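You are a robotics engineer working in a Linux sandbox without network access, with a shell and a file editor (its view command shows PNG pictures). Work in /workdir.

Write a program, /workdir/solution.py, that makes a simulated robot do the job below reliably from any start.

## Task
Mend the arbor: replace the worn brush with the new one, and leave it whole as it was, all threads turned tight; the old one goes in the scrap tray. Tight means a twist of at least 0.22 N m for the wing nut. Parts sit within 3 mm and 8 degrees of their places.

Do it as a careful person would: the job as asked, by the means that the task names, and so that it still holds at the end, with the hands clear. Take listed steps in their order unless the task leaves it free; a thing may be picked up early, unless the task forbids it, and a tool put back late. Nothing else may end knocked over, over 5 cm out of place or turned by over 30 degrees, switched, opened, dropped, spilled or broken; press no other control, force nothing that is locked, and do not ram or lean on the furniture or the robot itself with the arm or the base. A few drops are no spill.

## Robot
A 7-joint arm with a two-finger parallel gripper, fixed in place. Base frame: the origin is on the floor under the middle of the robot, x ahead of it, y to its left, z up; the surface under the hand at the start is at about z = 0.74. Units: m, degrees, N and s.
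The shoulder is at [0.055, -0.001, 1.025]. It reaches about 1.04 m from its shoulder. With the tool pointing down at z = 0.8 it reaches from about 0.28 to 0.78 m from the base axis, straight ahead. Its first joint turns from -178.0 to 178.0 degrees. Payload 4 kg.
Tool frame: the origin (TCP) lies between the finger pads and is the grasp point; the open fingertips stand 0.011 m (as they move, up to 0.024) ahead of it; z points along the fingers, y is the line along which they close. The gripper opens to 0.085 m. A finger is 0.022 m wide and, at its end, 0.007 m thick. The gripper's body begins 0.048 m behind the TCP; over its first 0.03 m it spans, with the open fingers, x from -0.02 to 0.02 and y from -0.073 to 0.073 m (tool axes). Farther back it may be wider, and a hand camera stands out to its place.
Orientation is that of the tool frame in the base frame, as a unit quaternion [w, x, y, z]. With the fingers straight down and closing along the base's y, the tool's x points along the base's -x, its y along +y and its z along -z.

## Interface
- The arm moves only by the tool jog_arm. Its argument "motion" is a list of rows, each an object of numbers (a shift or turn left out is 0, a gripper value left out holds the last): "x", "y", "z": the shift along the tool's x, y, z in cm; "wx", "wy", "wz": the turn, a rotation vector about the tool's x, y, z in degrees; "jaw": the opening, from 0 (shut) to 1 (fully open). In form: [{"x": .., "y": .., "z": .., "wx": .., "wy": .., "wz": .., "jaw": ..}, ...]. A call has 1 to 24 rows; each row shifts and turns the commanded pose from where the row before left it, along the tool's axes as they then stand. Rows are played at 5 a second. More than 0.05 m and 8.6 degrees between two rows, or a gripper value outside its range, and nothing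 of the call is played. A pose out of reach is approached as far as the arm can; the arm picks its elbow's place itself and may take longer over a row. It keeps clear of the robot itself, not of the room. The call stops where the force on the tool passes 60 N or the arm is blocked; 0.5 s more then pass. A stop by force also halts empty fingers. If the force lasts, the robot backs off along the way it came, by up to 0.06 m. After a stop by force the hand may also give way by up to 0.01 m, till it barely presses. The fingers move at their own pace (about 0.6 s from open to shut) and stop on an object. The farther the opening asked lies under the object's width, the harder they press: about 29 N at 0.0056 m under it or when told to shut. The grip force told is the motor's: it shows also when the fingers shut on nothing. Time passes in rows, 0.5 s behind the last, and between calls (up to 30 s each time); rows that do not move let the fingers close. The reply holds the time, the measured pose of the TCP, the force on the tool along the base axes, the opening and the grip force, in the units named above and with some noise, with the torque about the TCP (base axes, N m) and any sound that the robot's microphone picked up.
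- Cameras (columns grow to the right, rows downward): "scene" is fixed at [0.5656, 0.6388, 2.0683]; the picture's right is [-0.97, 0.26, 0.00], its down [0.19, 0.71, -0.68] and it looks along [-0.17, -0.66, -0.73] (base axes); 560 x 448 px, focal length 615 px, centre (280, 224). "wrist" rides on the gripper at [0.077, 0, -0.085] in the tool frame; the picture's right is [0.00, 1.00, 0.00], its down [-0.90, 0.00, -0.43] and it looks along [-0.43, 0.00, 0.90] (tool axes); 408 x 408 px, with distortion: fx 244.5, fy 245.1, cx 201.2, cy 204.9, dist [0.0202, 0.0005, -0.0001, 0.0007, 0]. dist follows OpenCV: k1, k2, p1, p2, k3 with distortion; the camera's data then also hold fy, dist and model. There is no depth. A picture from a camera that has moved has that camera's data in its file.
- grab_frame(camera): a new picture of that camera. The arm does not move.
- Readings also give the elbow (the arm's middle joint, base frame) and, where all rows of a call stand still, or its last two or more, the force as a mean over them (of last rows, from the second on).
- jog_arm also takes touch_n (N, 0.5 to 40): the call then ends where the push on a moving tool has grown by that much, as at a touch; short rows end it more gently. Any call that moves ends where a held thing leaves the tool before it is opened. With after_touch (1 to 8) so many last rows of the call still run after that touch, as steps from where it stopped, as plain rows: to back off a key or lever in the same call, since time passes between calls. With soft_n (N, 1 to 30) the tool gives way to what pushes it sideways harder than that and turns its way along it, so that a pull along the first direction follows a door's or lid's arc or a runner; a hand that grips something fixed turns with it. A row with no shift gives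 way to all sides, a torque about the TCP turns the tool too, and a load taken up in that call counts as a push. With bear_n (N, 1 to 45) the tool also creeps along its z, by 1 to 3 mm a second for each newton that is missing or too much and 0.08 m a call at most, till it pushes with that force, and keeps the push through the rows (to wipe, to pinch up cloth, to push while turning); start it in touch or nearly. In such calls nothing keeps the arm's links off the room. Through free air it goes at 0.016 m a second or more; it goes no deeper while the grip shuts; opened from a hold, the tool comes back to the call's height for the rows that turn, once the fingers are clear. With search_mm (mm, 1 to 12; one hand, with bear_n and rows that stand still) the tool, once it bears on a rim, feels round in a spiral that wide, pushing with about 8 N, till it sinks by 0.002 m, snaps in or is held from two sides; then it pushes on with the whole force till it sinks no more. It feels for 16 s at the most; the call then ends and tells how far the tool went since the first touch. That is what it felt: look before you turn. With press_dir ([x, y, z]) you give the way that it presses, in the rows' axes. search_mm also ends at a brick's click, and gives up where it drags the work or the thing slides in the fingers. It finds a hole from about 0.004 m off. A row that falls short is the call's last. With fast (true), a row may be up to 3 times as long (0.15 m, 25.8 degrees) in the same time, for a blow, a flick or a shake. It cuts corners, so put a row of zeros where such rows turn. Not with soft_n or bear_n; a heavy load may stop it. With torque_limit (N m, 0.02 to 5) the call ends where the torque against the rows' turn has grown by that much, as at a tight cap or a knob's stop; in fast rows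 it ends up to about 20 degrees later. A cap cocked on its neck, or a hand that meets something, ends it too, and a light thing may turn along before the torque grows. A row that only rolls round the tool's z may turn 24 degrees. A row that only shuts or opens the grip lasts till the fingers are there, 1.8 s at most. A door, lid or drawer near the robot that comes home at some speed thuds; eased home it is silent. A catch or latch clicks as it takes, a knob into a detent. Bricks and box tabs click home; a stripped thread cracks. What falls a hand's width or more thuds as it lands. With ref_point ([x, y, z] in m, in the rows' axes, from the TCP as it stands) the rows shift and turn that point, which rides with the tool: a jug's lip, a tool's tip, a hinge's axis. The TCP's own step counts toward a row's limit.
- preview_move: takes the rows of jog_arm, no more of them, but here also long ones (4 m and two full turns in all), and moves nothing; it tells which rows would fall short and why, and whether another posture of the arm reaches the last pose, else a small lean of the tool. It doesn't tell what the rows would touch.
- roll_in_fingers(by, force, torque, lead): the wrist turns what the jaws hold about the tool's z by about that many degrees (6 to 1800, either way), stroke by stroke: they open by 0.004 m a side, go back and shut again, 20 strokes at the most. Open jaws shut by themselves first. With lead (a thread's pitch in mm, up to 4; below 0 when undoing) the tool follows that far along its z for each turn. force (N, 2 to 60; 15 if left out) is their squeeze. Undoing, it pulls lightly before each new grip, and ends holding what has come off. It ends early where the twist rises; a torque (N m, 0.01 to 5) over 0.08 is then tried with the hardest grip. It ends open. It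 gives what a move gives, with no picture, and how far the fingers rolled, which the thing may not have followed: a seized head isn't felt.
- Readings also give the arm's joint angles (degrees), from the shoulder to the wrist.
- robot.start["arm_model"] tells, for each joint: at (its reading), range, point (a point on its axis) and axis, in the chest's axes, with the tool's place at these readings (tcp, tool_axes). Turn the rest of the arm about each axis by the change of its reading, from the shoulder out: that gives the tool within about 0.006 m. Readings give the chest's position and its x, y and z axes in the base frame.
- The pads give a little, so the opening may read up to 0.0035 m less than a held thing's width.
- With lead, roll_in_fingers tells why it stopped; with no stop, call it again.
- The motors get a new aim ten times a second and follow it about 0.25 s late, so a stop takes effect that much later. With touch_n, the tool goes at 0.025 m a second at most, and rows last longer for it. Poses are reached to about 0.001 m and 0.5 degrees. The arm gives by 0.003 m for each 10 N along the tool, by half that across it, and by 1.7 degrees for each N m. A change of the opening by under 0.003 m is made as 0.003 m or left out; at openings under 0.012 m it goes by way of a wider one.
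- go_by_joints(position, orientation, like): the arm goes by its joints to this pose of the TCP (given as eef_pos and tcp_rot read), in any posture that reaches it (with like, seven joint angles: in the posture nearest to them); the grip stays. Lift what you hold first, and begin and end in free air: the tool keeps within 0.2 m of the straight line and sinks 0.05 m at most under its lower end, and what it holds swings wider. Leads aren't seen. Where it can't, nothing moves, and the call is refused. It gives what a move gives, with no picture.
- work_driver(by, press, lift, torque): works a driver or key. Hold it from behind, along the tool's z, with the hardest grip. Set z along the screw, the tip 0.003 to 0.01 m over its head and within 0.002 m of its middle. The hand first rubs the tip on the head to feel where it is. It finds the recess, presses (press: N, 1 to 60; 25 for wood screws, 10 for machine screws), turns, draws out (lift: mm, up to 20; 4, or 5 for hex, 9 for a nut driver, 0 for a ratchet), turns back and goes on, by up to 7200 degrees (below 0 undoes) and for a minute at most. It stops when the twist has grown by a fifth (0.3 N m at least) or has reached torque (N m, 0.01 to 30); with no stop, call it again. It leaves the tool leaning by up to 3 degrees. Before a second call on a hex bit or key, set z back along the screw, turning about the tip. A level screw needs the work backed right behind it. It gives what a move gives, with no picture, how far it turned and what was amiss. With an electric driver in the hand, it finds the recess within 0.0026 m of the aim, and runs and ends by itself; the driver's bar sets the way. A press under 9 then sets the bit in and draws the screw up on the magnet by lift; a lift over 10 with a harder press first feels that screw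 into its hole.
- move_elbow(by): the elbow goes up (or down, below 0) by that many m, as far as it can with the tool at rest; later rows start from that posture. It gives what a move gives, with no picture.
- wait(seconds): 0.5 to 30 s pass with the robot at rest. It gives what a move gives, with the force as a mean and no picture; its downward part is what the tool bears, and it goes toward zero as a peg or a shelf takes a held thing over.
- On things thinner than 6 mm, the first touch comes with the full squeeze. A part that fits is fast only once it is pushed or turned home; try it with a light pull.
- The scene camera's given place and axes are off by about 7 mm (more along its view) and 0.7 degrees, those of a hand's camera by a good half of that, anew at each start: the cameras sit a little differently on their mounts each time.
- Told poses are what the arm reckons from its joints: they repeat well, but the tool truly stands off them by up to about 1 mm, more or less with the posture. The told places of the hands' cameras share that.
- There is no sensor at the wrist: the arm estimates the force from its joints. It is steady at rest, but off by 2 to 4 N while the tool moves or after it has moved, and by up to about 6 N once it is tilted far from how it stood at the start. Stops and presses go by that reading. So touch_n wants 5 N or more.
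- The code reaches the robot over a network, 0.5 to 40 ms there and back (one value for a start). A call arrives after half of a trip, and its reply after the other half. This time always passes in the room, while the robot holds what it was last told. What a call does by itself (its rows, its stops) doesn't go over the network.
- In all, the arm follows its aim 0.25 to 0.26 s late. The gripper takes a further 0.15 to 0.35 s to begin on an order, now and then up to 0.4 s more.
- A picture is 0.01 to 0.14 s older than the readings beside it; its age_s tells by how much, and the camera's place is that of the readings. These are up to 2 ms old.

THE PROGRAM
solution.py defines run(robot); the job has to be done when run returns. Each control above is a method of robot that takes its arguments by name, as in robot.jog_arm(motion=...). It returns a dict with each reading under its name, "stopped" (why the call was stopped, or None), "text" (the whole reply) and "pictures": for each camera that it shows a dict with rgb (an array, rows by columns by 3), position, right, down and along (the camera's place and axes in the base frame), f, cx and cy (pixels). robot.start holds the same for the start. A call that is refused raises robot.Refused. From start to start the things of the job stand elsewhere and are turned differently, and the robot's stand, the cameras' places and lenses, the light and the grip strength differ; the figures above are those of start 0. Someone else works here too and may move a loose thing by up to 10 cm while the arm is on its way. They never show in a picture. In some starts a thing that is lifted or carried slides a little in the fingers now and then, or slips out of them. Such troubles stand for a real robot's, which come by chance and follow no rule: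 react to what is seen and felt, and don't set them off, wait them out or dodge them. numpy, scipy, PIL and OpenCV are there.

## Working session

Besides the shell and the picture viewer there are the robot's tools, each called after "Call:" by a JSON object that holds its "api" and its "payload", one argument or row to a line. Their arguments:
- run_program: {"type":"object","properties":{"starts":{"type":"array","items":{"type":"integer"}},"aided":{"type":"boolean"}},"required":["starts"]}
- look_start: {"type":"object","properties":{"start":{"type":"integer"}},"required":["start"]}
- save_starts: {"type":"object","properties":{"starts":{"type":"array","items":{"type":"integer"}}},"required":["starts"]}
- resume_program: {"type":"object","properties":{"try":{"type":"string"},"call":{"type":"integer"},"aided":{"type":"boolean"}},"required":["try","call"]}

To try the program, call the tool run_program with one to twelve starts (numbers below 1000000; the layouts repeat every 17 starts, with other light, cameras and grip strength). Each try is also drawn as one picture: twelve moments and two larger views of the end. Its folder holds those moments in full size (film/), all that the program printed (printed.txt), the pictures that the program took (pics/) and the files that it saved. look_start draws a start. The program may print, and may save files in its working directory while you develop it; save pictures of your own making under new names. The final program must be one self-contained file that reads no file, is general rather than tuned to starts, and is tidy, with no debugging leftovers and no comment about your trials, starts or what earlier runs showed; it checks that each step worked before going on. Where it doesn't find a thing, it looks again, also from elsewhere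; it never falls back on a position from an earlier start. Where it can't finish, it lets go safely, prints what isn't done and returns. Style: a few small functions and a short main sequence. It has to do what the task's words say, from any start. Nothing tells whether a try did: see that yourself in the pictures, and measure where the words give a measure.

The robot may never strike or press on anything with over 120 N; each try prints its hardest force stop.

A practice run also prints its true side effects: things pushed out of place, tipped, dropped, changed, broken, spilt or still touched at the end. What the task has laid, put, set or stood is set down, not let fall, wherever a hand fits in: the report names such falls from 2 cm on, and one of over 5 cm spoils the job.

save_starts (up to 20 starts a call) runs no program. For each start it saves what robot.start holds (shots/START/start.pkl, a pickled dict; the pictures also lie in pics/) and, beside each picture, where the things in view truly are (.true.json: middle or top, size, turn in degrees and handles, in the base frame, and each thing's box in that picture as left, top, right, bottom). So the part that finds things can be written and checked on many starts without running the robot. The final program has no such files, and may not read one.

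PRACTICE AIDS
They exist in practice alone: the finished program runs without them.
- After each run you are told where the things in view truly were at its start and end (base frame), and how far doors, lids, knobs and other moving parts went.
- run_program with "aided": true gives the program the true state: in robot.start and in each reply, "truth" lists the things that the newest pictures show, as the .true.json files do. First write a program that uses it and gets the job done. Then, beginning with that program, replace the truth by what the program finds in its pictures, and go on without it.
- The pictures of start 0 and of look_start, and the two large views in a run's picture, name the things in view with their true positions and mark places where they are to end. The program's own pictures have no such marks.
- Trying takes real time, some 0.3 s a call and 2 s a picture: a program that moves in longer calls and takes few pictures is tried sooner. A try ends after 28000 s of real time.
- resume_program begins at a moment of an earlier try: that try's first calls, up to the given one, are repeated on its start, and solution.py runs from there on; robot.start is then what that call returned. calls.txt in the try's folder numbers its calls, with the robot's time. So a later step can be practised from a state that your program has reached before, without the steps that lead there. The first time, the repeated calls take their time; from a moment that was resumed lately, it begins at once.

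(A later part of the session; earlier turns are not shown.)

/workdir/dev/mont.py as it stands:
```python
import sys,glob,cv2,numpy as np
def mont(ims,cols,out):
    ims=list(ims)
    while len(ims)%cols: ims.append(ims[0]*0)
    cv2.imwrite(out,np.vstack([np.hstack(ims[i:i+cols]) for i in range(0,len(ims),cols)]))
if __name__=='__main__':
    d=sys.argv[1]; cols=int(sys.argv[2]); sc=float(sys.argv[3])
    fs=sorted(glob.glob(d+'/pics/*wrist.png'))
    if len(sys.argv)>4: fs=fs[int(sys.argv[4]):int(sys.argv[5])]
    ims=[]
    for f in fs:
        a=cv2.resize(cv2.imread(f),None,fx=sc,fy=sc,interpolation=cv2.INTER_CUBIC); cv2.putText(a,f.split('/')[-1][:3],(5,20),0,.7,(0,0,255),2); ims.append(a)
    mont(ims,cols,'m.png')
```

View /workdir/m.png

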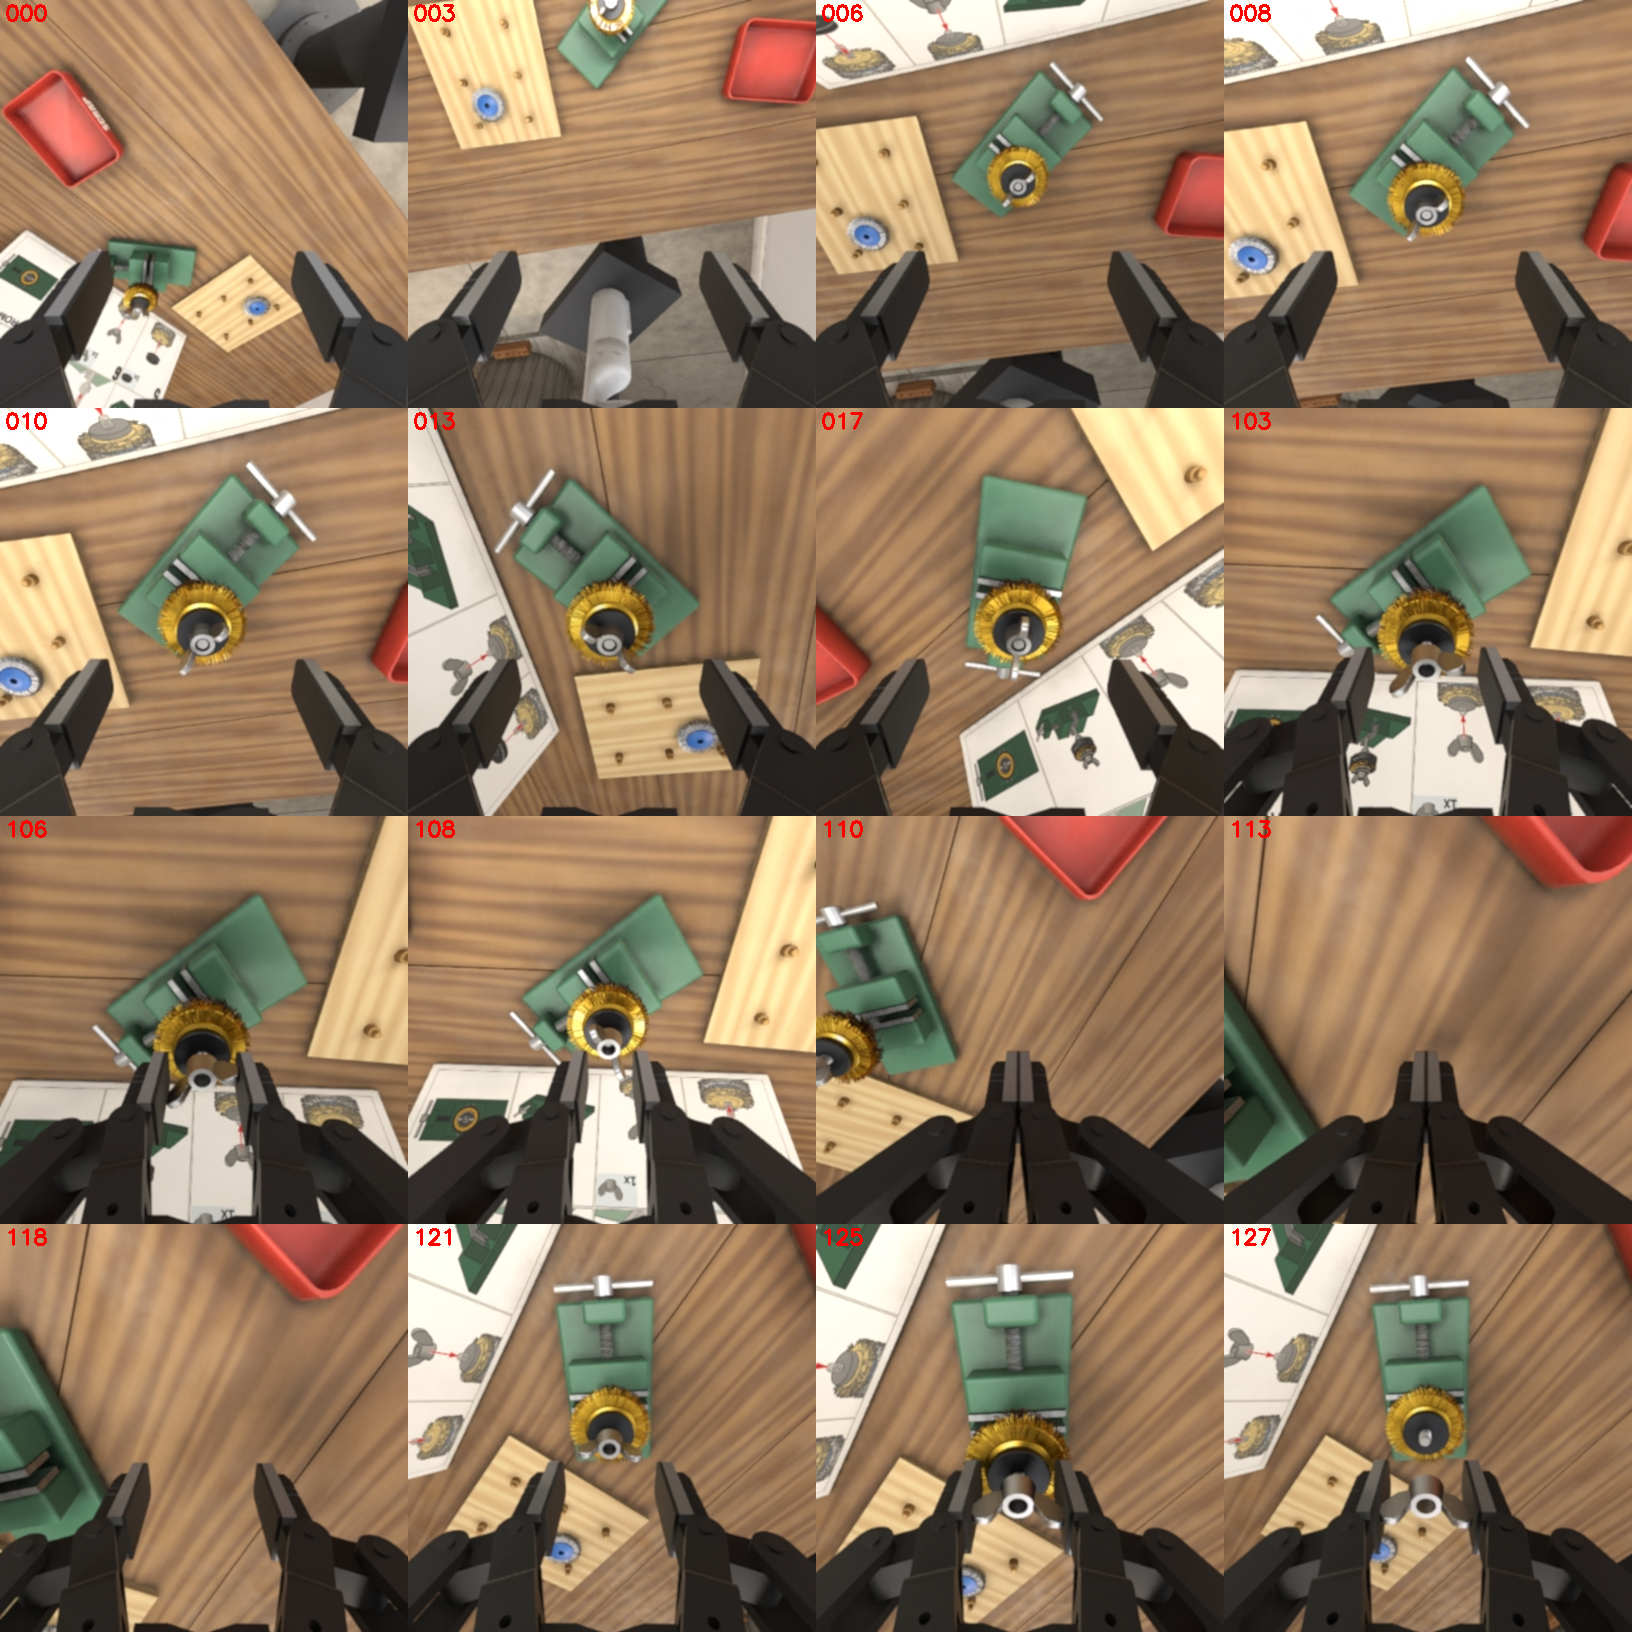

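```bash
cd /workdir; python3 - <<'E'
import pickle,json,glob,numpy as np
for s in range(17):
    d=pickle.load(open(f'shots/{s}/start.pkl','rb'))
    th={}
    for f in glob.glob(f'shots/{s}/pics/*.true.json'):
        for t in json.load(open(f))['things']:
            if 'centre' in t: th[t['name']]=t
    print(s,d['eef_pos'],np.round(d['joint angles']).astype(int).tolist(),[ (k[:5],th[k]['centre'][:2],th[k]['yaw'],th[k]['tilt']) for k in ('wing nut','new brush','scrap tray') if k in th])
E
python3 dev/mont.py runs/011_start0 5 0.8 16 46
```

```text
0 [0.1567, -0.406, 1.0673] [-76, 15, 1, 85, 0, 80, -103] [('wing ', [0.4, -0.509], -98.0, 0), ('new b', [0.515, -0.287], -153.0, 0), ('scrap', [0.144, -0.613], -150.0, 0)]
1 [0.1812, -0.4228, 1.0814] [-59, 18, 22, 80, -7, 84, -100] [('wing ', [0.4, -0.53], -160.0, 0), ('new b', [0.387, -0.31], 11.0, 0), ('scrap', [0.156, -0.645], -150.0, 0)]
2 [0.2188, -0.4043, 1.0901] [-53, 17, 22, 79, -6, 85, -105] [('wing ', [0.2, -0.365], -106.0, 0), ('new b', [0.505, -0.269], 93.0, 0), ('scrap', [0.26, -0.555], -118.0, 0)]
3 [0.3831, -0.254, 1.0929] [-24, 14, 19, 83, -4, 84, -137] [('wing ', [0.26, -0.445], -127.0, 0), ('new b', [0.46, -0.326], 102.0, 0)]
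4 [0.1127, -0.3593, 1.123] [-82, 7, 0, 85, 0, 88, -98] [('wing ', [0.279, -0.401], -145.0, 0), ('new b', [0.559, -0.298], 40.0, 0)]
5 [0.3767, -0.0076, 1.1569] [-116, -28, -70, 84, -28, 104, -139] [('wing ', [0.725, -0.043], -103.0, 0), ('new b', [0.762, 0.202], 151.0, 0)]
6 [0.3397, 0.3088, 1.0626] [47, 15, -1, 86, 0, 79, 132] [('wing ', [0.572, -0.03], -67.0, 0), ('new b', [0.508, 0.2], -42.0, 0)]
7 [0.4052, -0.2171, 1.1574] [-17, 13, 21, 72, -4, 96, -143] [('wing ', [0.379, -0.499], -175.0, 0), ('new b', [0.562, -0.319], 79.0, 0)]
8 [0.1597, -0.3407, 1.16] [-57, 5, 20, 80, -2, 95, -104] [('wing ', [0.435, -0.406], -121.0, 0), ('new b', [0.625, -0.245], 127.0, 0)]
9 [0.3864, -0.249, 1.1603] [-25, 13, 17, 70, -4, 97, -139] [('wing ', [0.415, -0.534], -146.0, 0), ('new b', [0.601, -0.397], -158.0, 0)]
10 [0.1026, -0.3617, 1.1074] [-83, 7, 0, 88, 0, 85, -96] [('wing ', [0.482, -0.398], -91.0, 0), ('new b', [0.704, -0.272], 141.0, 0)]
11 [0.4598, -0.0055, 1.0679] [54, 34, 93, 90, -34, 92, -142] [('wing ', [0.439, -0.425], -110.0, 0), ('new b', [0.533, -0.248], 121.0, 0)]
12 [0.1403, -0.4378, 1.0564] [-79, 19, 1, 82, 0, 80, -100] [('wing ', [0.522, -0.422], -98.0, 0), ('new b', [0.675, -0.204], 85.0, 8), ('scrap', [0.297, -0.49], -152.0, 0)]
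13 [0.3436, 0.3051, 1.0642] [43, 15, -6, 86, 2, 79, 132] [('wing ', [0.543, 0.018], -57.0, 0), ('new b', [0.616, 0.224], -23.0, 8)]
14 [0.2532, -0.2779, 1.1576] [-54, 3, 1, 83, 0, 94, -124] [('wing ', [0.525, -0.437], -105.0, 0), ('new b', [0.599, -0.302], 64.0, 10)]
15 [0.2223, -0.3035, 1.1211] [-61, 4, 1, 88, 0, 87, -118] [('wing ', [0.376, -0.162], -25.0, 0), ('new b', [0.599, 0.006], 157.0, 0), ('scrap', [0.469, -0.36], -86.0, 0)]
16 [-0.0411, -0.3739, 1.1467] [-94, 10, 15, 77, -3, 93, -72] [('wing ', [0.402, -0.582], -174.0, 0), ('new b', [0.56, -0.391], -125.0, 0)]
```

View /workdir/m.png

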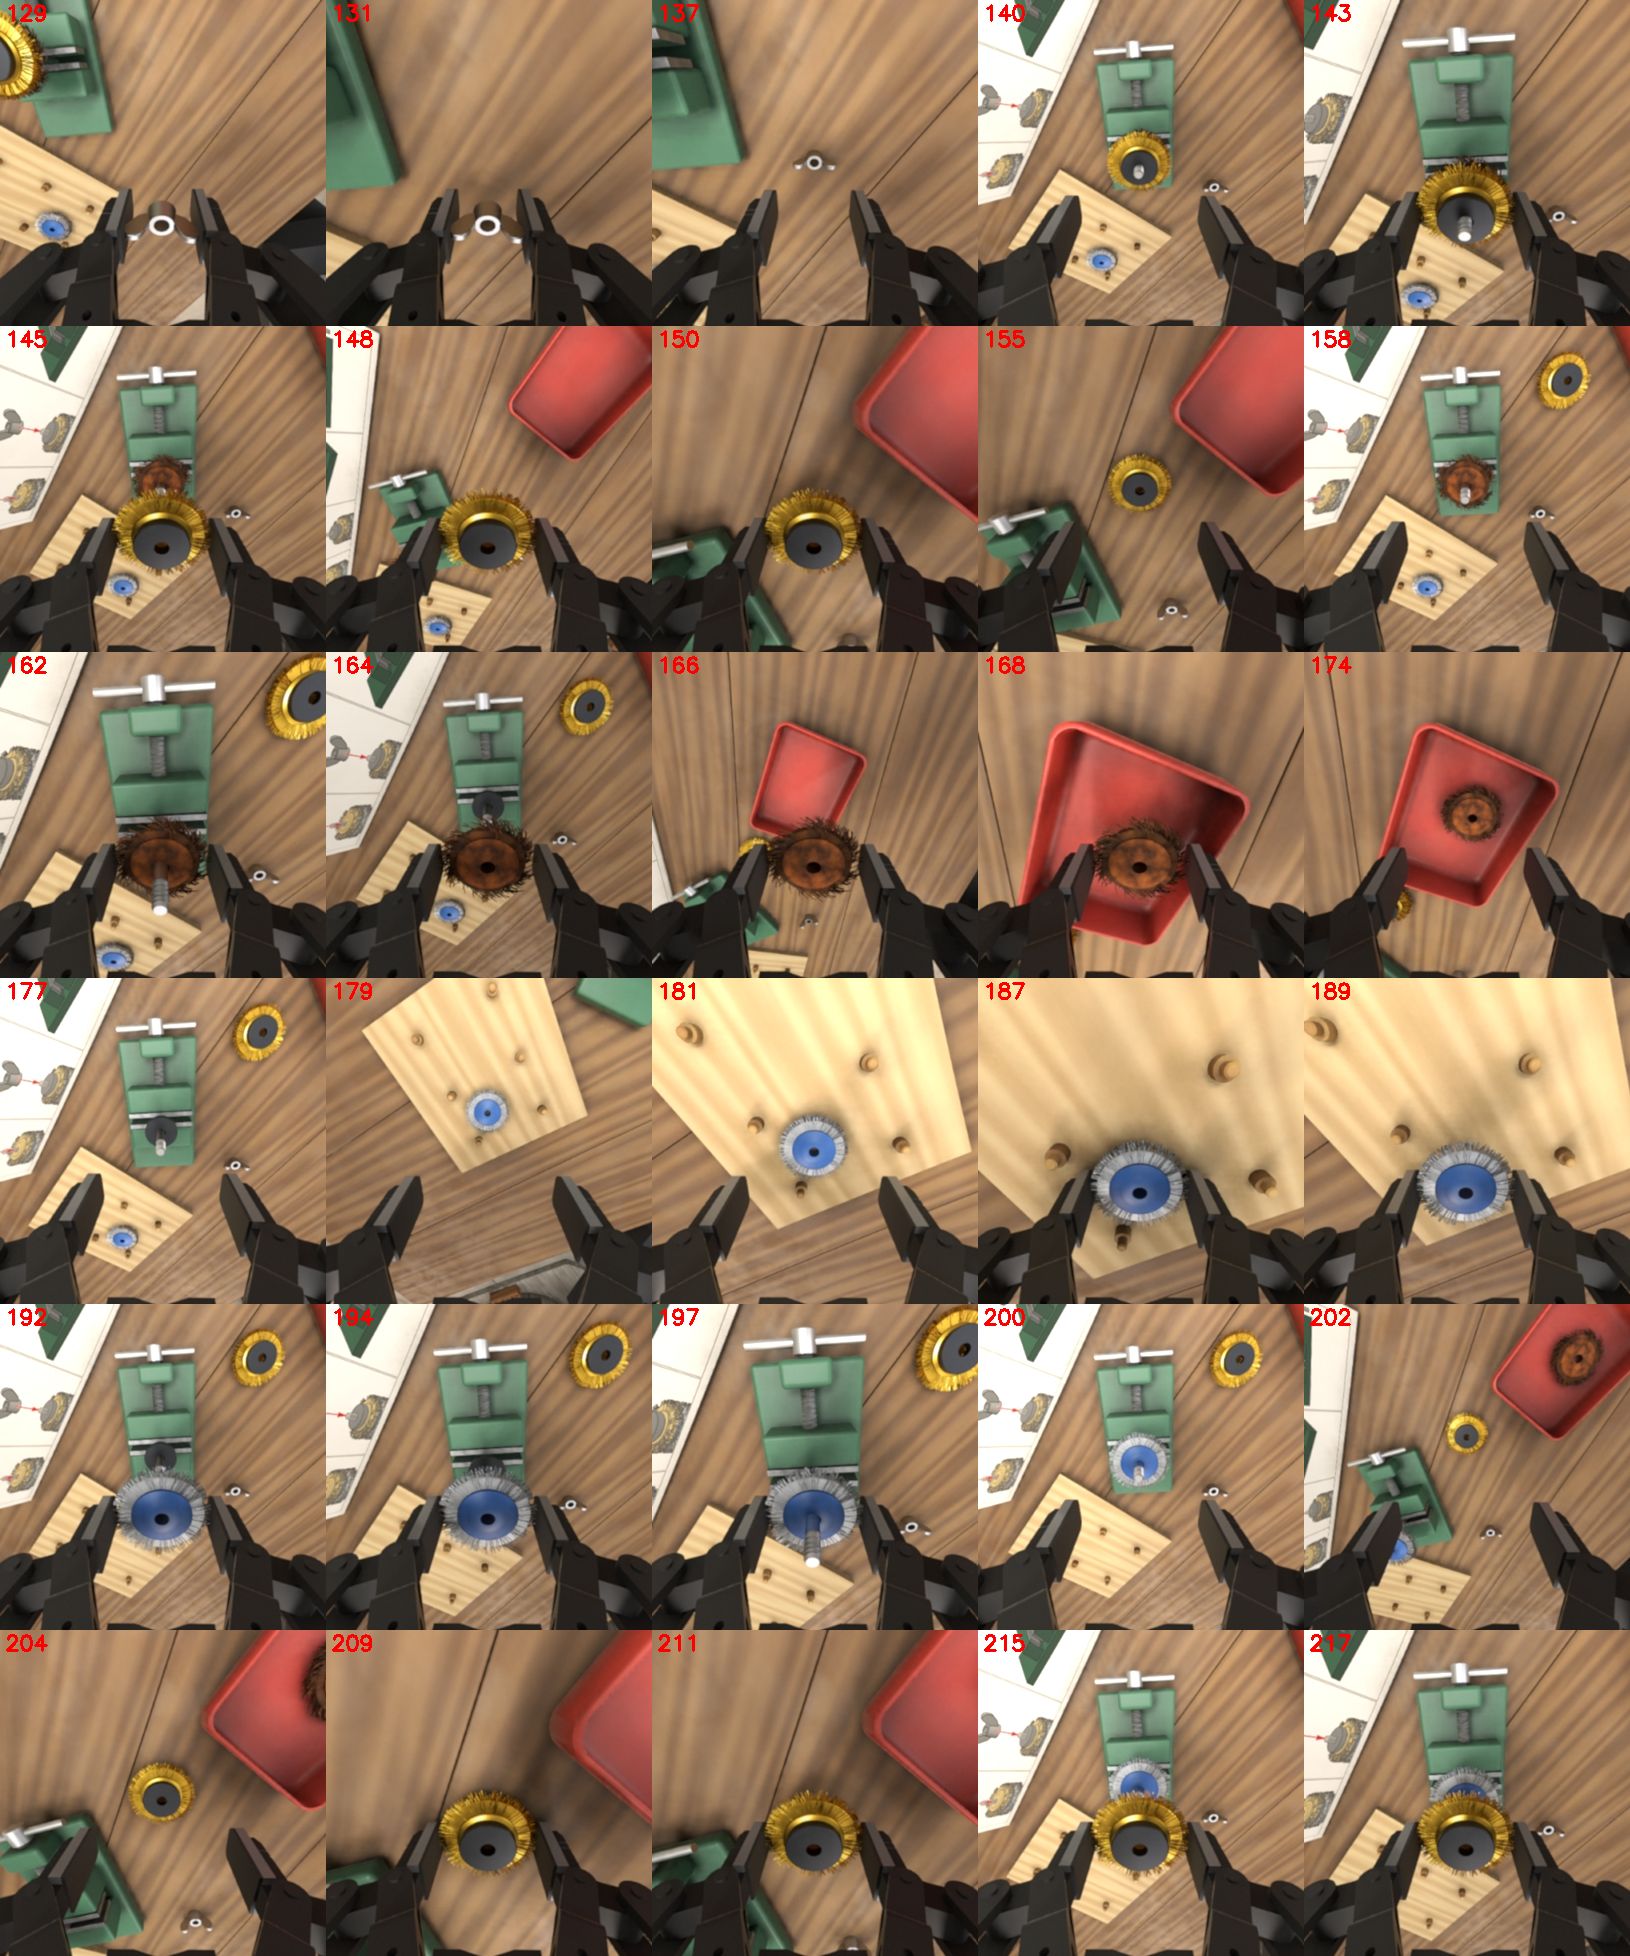

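```bash
cd /workdir; cat > dev/motion.py <<'E'
import pickle
from collections import namedtuple

import cv2
import numpy as np
from scipy.optimize import least_squares
from scipy.spatial.transform import Rotation

TABLE = 0.74
TIP = TABLE + 0.128
CARRY = TABLE + 0.185
PITCH = 0.00125
SHOULDER = np.array([0.055, 0.0, 1.025])
UP = np.array([0.0, 0.0, 1.0])

Part = namedtuple('Part', 'name width height seat bite')
NUT = Part('wing nut', 0.015, 0.0105, TABLE + 0.118, 0.002)
WASHER = Part('clamp washer', 0.032, 0.006, TABLE + 0.112, 0.0015)
BRASS = Part('brass brush', 0.058, 0.012, TABLE + 0.100, 0.0025)
WORN = Part('worn brush', 0.058, 0.012, TABLE + 0.088, 0.002)
NEW = Part('new brush', 0.058, 0.012, TABLE + 0.088, 0.002)


class Stuck(Exception):
    pass


def at(xy, z):
    return np.array([xy[0], xy[1], z])


def rotation(vector, degrees=True):
    return Rotation.from_rotvec(vector, degrees=degrees).as_matrix()


def azimuth(p):
    return np.degrees(np.arctan2(p[1] - SHOULDER[1], p[0] - SHOULDER[0]))


def fingertip(width):
    return np.interp(width, [0.016, 0.039, 0.055, 0.066, 0.085], [0.0242, 0.023, 0.020, 0.0174, 0.011])


def hand_axes(p, turn, lean=0.0):
    heading = rotation(UP * azimuth(p))
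    down = rotation(UP * turn) @ np.diag([-1.0, 1.0, -1.0])
    for angle in np.arange(lean, 45, 0.5):
        axes = heading @ rotation([0, -angle, 0]) @ down
        if np.linalg.norm(p - 0.31 * axes[:, 2] - SHOULDER) < 0.724:
            break
    return axes


class Arm:
    def __init__(self, robot):
        self.robot = robot
        self.read(robot.start)
        self.aim, self.aim_axes = self.p, self.axes
        self.quiet = False

    def read(self, reply):
        w, x, y, z = reply['tcp_rot']
        self.reply, self.p = reply, np.array(reply['eef_pos'], float)
        self.axes = Rotation.from_quat([x, y, z, w]).as_matrix()
        self.width = reply['gripper_width']

    def show(self, note=''):
        r = self.reply
        if not self.quiet or r['stopped']:
            LOG(r['time_s'], r['eef_pos'], 'e', ((self.p - self.aim) * 1000).round(1), np.degrees(Rotation.from_matrix(self.axes @ self.aim_axes.T).as_rotvec()).round(1).tolist(), 'psi %.1f' % self.turn(), 'F', r['force'], 'Tz', r['wrist_torque'][2], 'w', r['gripper_width'], r['grasp_force'], 'el', round(r['elbow'][2], 2), r['joint angles'][6], (r['stopped'] or '')[:70], r.get('sound', '') or '', note)

    def turn(self):
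        y = self.aim_axes[:, 1]
        return (np.degrees(np.arctan2(-y[0], y[1])) - azimuth(self.aim)) % 360

    def follow(self, poses, opening=None, **options):
        for first in range(0, len(poses), 24):
            rows, origin = [], self.aim
            for p, axes in poses[first:first + 24]:
                shift = np.round((p - self.aim) @ self.aim_axes * 100, 2)
                turn = np.round(Rotation.from_matrix(self.aim_axes.T @ axes).as_rotvec(degrees=True), 1)
                self.aim = self.aim + self.aim_axes @ shift / 100
                self.aim_axes = self.aim_axes @ rotation(turn)
                rows.append(dict(zip(('x', 'y', 'z', 'wx', 'wy', 'wz'), [*shift.tolist(), *turn.tolist()])))
            if opening is not None:
                rows[0]['jaw'] = round(min(1.0, opening / 0.085), 3)
            self.read(self.robot.jog_arm(motion=rows, **options))
            stopped, way = self.reply['stopped'] or '', self.aim - origin
            if "row's line" in stopped and np.linalg.norm(way) > 0.003:
                self.aim = origin + way * ((self.p - origin) @ way) / (way @ way)
            elif stopped or 'bear_n' in options:
                self.aim, self.aim_axes = self.p, self.axes
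            self.show()
            if stopped:
                return False
        return True

    def grip(self, opening):
        self.follow([(self.aim, self.aim_axes)], opening)
        return self.width

    def shift(self, p, step=0.03, **options):
        count = int(np.linalg.norm(p - self.aim) / step) + 1
        return self.follow([(q, self.aim_axes) for q in np.linspace(self.aim, p, count + 1)[1:]], **options)

    def lower(self, z):
        return not self.shift(at(self.aim, z), 0.002, touch_n=6)

    def roll(self, angle, rise=0.0, step=12, **options):
        shares = np.linspace(0, 1, int(np.ceil(abs(angle) / step)) + 1)[1:]
        return self.follow([(self.aim + UP * rise * s, self.aim_axes @ rotation(-UP * angle * s)) for s in shares], **options)

    def travel(self, p, turn=None, lean=0.0, **options):
        spin = 0.0 if turn is None else turn - self.turn()
        goal = hand_axes(p, self.turn() + spin, lean)
        spin += azimuth(p) - azimuth(self.aim)
        rest = Rotation.from_matrix(goal @ (rotation(UP * spin) @ self.aim_axes).T).as_rotvec(degrees=True)
        count = int(max(np.linalg.norm(p - self.aim) / 0.03, (abs(spin) + np.linalg.norm(rest)) / 8)) + 1
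        return self.follow([(self.aim + (p - self.aim) * s, rotation(rest * s) @ rotation(UP * spin * s) @ self.aim_axes)
                            for s in np.linspace(0, 1, count + 1)[1:]], **options)

    def unfold(self, toward):
        self.shift(at(self.aim, max(self.aim[2], TABLE + 0.38)), opening=0.085)
        p = SHOULDER + rotation(UP * azimuth(toward)) @ [0.4, 0, 0.125]
        axes = hand_axes(p, 180)
        x, y, z, w = Rotation.from_matrix(axes).as_quat().tolist()
        self.read(self.robot.go_by_joints(position=p.tolist(), orientation=[w, x, y, z], like=[float(azimuth(p)), 15, 0, 75, 0, 90, 0]))
        self.aim, self.aim_axes = p, axes
        self.show()

    def twist(self, count=4):
        values = []
        for _ in range(count):
            self.read(self.robot.wait(seconds=0.5))
            values.append(self.reply['wrist_torque'][2])
        LOG('   twist', values, np.mean(values).round(3), 'lag', Rotation.from_matrix(self.axes @ self.aim_axes.T).as_rotvec(degrees=True)[2].round(2))
        return np.mean(values)

_log = open('log.txt', 'w')
def LOG(*a):
    print(*a, file=_log, flush=True)
def SAY(*a):
    print(*a); LOG('>>', *a)
E
cat > dev/ex8.py <<'E'

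def project(cam,P):
    d=np.asarray(P,float)-cam['position']; x=d@cam['right']; y=d@cam['down']; z=d@cam['along']
    x=x/z;y=y/z
    if 'dist' in cam:
        k1,k2,p1,p2,k3=cam['dist']; r2=x*x+y*y; g=1+k1*r2+k2*r2*r2+k3*r2**3
        x,y=x*g+2*p1*x*y+p2*(r2+2*x*x), y*g+p1*(r2+2*y*y)+2*p2*x*y
    return np.stack([cam['cx']+cam['f']*x,cam['cy']+cam.get('fy',cam['f'])*y],-1)
def ortho(cam,c,z,half,res):
    g=np.arange(-half,half+1e-9,res)
    P=np.stack([*np.meshgrid(c[0]+g,c[1]+g),np.full((len(g),)*2,z)],-1)
    m=project(cam,P).astype(np.float32)
    return cv2.remap(cam['rgb'],m[...,0],m[...,1],cv2.INTER_LINEAR).astype(np.float32),P
def spots(cam,c):
    im,P=ortho(cam,c,.74,.35,.004); im=cv2.GaussianBlur(im,(0,0),1)+4
    u=np.log(im[...,0]/im[...,1]); v=np.log(im[...,2]/im[...,1]); L=np.log(im[...,1])
    w=(u>.08)&(u<.6)&(v<-.1)
    free=w&(abs(u-np.median(u[w]))<.09)&(abs(v-np.median(v[w]))<.15)&(L<np.median(L[w])+.4)
    free=cv2.medianBlur(free.astype(np.uint8),3)
    d=cv2.distanceTransform(free,cv2.DIST_L2,5)*.004
    r=np.hypot(P[...,0]-SHOULDER[0],P[...,1]); da=np.hypot(P[...,0]-c[0],P[...,1]-c[1])
    ok=(d>.055)&(r>.30)&(r<.66)&(da>.14)
    out=[]
    for k in range(4):
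        i=np.unravel_index(np.argmin(np.where(ok,da-.5*np.minimum(d,.08),9)),ok.shape); out.append(P[i]); LOG('spot',P[i],ok[i],d[i],da[i])
        if not ok[i]: SAY('NO SPOT',k)
        ok&=np.linalg.norm(P-out[-1],axis=-1)>.09
    return out
N=[0]; KNOWN={}
HALF={'wing nut':.0103}
def snap(a,tag,part=None,cam='wrist'):
    g=a.robot.grab_frame(camera=cam)
    pickle.dump({**a.reply,**g},open(f'f{N[0]:03d}_{tag}_{part.name.split()[0] if part else ""}.pkl','wb')); N[0]+=1
    a.cam=g['pictures'][cam]; now={}
    for t in g['truth']:
        if 'centre' in t: KNOWN[t['name']]=now[t['name']]=t
    t=now.get(part.name) if part else None
    if part: LOG('   SNAP',N[0]-1,tag,part.name,t and (t['centre'],t['yaw'],t['tilt'],'inhand',((np.array(t['centre'])-a.p)@a.axes*1000).round(1).tolist()))
    return t
def foot(t,part): return np.array(t['centre'])-UP*HALF.get(part.name,part.height/2)
def survey(a,c,tag,part=None,back=.13):
    p=at(c,1.08)-rotation(UP*azimuth(c))@[back,0,0]
    a.travel(at(a.aim,max(a.aim[2],CARRY))); a.travel(p,180,lean=25,opening=.085); return snap(a,tag,part)
def held(a,part,tag):
    t=snap(a,tag,part)
    if abs(a.width-part.width)>.004 or t is None or np.linalg.norm(np.array(t['centre'])-a.p)>.04:
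        SAY('LOST',part.name,tag,a.reply['time_s'],a.width,t and (t['centre'],t['tilt']),'hand',a.p); return None
    off=(foot(t,part)-a.p)@a.axes
    if tag=='gripped': a.first=off,t['tilt']
    elif np.linalg.norm(off-a.first[0])>.0018 or abs(t['tilt']-a.first[1])>2: SAY('SLID',part.name,tag,(a.first[0]*1000).round(1),(off*1000).round(1),a.first[1],t['tilt']); a.first=off,t['tilt']
    return off
def opening(part): return .053 if part is NUT else part.width+.013
def wing_turn(t,p): return (t['yaw']-azimuth(p)-90)%180+90
def pick(a,part,c):
    for k in range(5):
        a.shift(at(a.aim,max(a.aim[2],CARRY)))
        a.travel(at(c,CARRY),180,opening=.085); t=snap(a,'far',part)
        if t is None: t=survey(a,c,'search',part,.05)
        if t is None: raise Stuck('lost '+part.name)
        if np.linalg.norm(foot(t,part)[:2]-c[:2])>.004: SAY('MOVED far',part.name,c.round(3),t['centre'],t['yaw'],t['tilt'])
        c=foot(t,part); turn=wing_turn(t,c) if part is NUT else (180,135,225,100,260)[k]
        if t['tilt']>30 and t['tilt']<150:
            for tn in (90,180,270): a.travel(at(c,CARRY),tn); a.travel(at(c,c[2]+.075)); snap(a,'fallen',part); a.travel(at(c,CARRY))
            raise Stuck('fallen '+part.name)
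        a.travel(at(c,CARRY),turn,opening=opening(part)); a.travel(at(c,c[2]+.07)); t=snap(a,'near',part)
        if t is None or np.linalg.norm(foot(t,part)-c)>.004: SAY('MOVED near',part.name,c.round(3),t and t['centre']); continue
        p=c-a.aim_axes[:,2]*(part.bite+fingertip(part.width))
        a.shift(p+UP*.025)
        if a.lower(p[2]): snap(a,'blocked',part); SAY('BLOCKED',part.name,a.p-p); continue
        t=snap(a,'around',part)
        if t is None or np.linalg.norm(foot(t,part)-c)>.004: SAY('MOVED around',part.name,c.round(3),t and t['centre']); continue
        a.grip(0)
        if held(a,part,'gripped') is None: a.grip(opening(part)); continue
        a.shift(a.aim+UP*.03,.01)
        if held(a,part,'lifted') is None: continue
        a.shift(at(a.aim,CARRY)); return
    raise Stuck('pick '+part.name)
def set_down(a,part,c,turn=180):
    a.travel(at(c,CARRY),turn); off=held(a,part,'carried')
    if off is None: return False
    p=c-a.aim_axes@off; a.shift(p+UP*.012); 
    if held(a,part,'overspot') is None: return False
    a.lower(p[2]-.008); a.grip(opening(part)); a.shift(a.aim+UP*.05); t=snap(a,'parked',part); a.shift(at(a.aim,CARRY))
    if t['tilt']>2 or np.linalg.norm(foot(t,part)-c)>.003: SAY('PARKED OFF',part.name,c.round(3),t['centre'],t['tilt'])
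    return True
def take(a,part,c):
    a.travel(at(c,CARRY),180,opening=opening(part)); snap(a,'onarbor',part)
    z=part.seat+part.bite+fingertip(part.width); a.shift(at(c,z+.02))
    if a.lower(z): SAY('BLOCKED arbor',part.name,a.p[2]-z)
    a.grip(0); held(a,part,'gripped'); a.shift(at(c,TIP+.03),.006); a.shift(at(c,CARRY)); return held(a,part,'lifted') is not None
def mount(a,part,c,turn=180):
    a.travel(at(c,CARRY),turn); off=held(a,part,'overarbor')
    if off is None: return False
    p=at(c,TIP)-a.aim_axes@off; a.shift(p+UP*.004); off=held(a,part,'attip')
    if off is None: return False
    p=at(c,TIP)-a.aim_axes@off; a.shift(p+UP*.003)
    seat=TIP-.003 if part is NUT else part.seat
    a.lower(p[2]+seat-TIP-.003); rest=a.p[2]-p[2]+TIP
    LOG('   rest',rest,seat)
    if rest>seat+.0018:
        snap(a,'stuck',part)
        a.follow([(a.aim,a.aim_axes)]*2,bear_n=8,search_mm=4); SAY('SEARCH',part.name,round(rest,4),a.reply['text'].split('\n')[-1][:200])
        a.lower(p[2]+seat-TIP-.003)
    snap(a,'seated',part)
    if part is NUT: return True
    a.grip(opening(part)); a.shift(at(c,CARRY)); t=snap(a,'mounted',part)
    if abs(foot(t,part)[2]-part.seat)>.002: SAY('NOT SEATED',part.name,t['centre'],t['tilt'])
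    return True
def unscrew(a,c,turn):
    a.travel(at(c,.905),turn,opening=opening(NUT)); a.shift(at(c,NUT.seat+NUT.bite+fingertip(NUT.width)))
    for k in range(18):
        if a.grip(0)>.02: SAY('wide grip',k,a.width)
        angle=270-a.turn(); a.roll(angle,angle/360*PITCH)
        if k>=8:
            z,p=a.p[2],a.aim; a.shift(p+UP*.003)
            if a.p[2]-z>.0017: SAY('strokes',k+1); held(a,NUT,'gripped'); a.shift(at(c,CARRY),.01); return held(a,NUT,'lifted') is not None
            a.shift(p)
        a.grip(opening(NUT)); a.roll(-180)
    raise Stuck('nut')
def screw(a,c):
    for k in range(18):
        angle=90-a.turn()
        if not a.roll(angle,angle/360*PITCH,torque_limit=.25): break
        a.grip(opening(NUT)); a.roll(180)
        if k==0: snap(a,'started',NUT); a.shift(at(c,TIP-.0035+NUT.bite+fingertip(NUT.width)))
        if a.grip(0)>.02: SAY('wide grip',k,a.width)
    SAY('on strokes',k+1); a.twist(); snap(a,'seat',NUT)
    for k in range(14):
        if a.twist(3)>.42: break
        a.roll(-4)
    SAY('steps',k); a.grip(opening(NUT)); a.twist(); a.shift(at(c,CARRY)); t=snap(a,'end',NUT); SAY('end',t['centre'],t['yaw'])
def run(robot):
    a=Arm(robot)
    for t in robot.start['truth']:
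        if 'centre' in t: KNOWN[t['name']]=t
    c=np.array(KNOWN['wing nut']['centre']); a.unfold(c); snap(a,'scene',cam='scene')
    survey(a,c,'survey'); S=spots(a.cam,c)
    a.travel(at(c,.98),180); t=snap(a,'arbor',NUT); SAY('nut',t['centre'],t['yaw'])
    for turn,z in ((180,.905),(270,.925),(90,.905)):
        a.travel(at(c,z),turn); snap(a,'cal',NUT)
    try:
        ok=unscrew(a,c,wing_turn(t,c))
        for part,spot in ((NUT,S[0]),(WASHER,S[1]),(BRASS,S[2]),(WORN,None)):
            if part is not NUT: ok=take(a,part,c)
            turn=180
            if part is WORN:
                t=KNOWN['scrap tray']; spot=at(t['centre'],.744); turn=(t['yaw']+90-azimuth(spot)-90)%180+90
            while not (ok and set_down(a,part,spot,turn)):
                pick(a,part,at(a.p,TABLE)); ok=True
        a.travel(at(c,CARRY),180); snap(a,'bare')
        for part,spot in ((NEW,foot(KNOWN['new brush'],NEW)),(BRASS,S[2]),(WASHER,S[1]),(NUT,S[0])):
            pick(a,part,spot)
            if part is NEW and (KNOWN['new brush']['tilt']>2 or a.aim_axes[2,2]>-.9995):
                SAY('relay'); set_down(a,part,S[3]); pick(a,part,S[3])
            while not mount(a,part,c,270 if part is NUT else 180): pick(a,part,at(a.p,TABLE))
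        screw(a,c)
    except Stuck as e: SAY('STUCK',e)
    SAY('time',a.reply['time_s'])
E
cat dev/motion.py dev/ex8.py > solution.py; python3 -c "import solution"; rm -f log.txt
```

```text
(no output)
```

Call:
{"api": "run_program", "payload": {
  "starts": [1],
  "aided": true
}}

```text
start 1: the program ran to its end; ended at 445 s after 332 calls; force stops 0; side effects: none; picture: runs/012_start1/film.png
truly, at the start (base frame, m): arbor vise middle [0.393, -0.533, 0.804], turned -160.0 degrees; new brush middle [0.387, -0.31, 0.755], turned 11.0 degrees; brass brush middle [0.4, -0.53, 0.846], turned -160.0 degrees; clamp washer middle [0.4, -0.53, 0.855], turned -160.0 degrees; wing nut middle [0.4, -0.53, 0.868], turned -160.0 degrees; worn brush middle [0.4, -0.53, 0.834], turned -160.0 degrees; scrap tray top [0.156, -0.645, 0.744], turned -150.0 degrees; scrap tray middle [0.156, -0.645, 0.757], turned -150.0 degrees
truly, at the end (base frame, m): arbor vise middle [0.393, -0.533, 0.804], turned -160.0 degrees; new brush middle [0.4, -0.53, 0.834], turned -2.0 degrees; brass brush middle [0.4, -0.53, 0.846], turned -160.0 degrees; clamp washer middle [0.4, -0.53, 0.855], turned -161.0 degrees; wing nut middle [0.4, -0.53, 0.872], turned -153.0 degrees; worn brush middle [0.156, -0.646, 0.75], turned -163.0 degrees; leaflet middle [0.611, -0.589, 0.873], turned -135.0 degrees; peg board middle [0.519, -0.331, 0.752], turned -141.0 degrees; scrap tray middle [0.156, -0.645, 0.757], turned -150.0 degrees
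nut [0.4, -0.53, 0.868] -160.0
strokes 14
SEARCH new brush 0.8509 stopped in row 2: it sank and bears again, or is held from two sides; the commanded pose is now the measured one
on strokes 5
steps 13
end [0.4, -0.53, 0.872] -153.0
time 445.1
```

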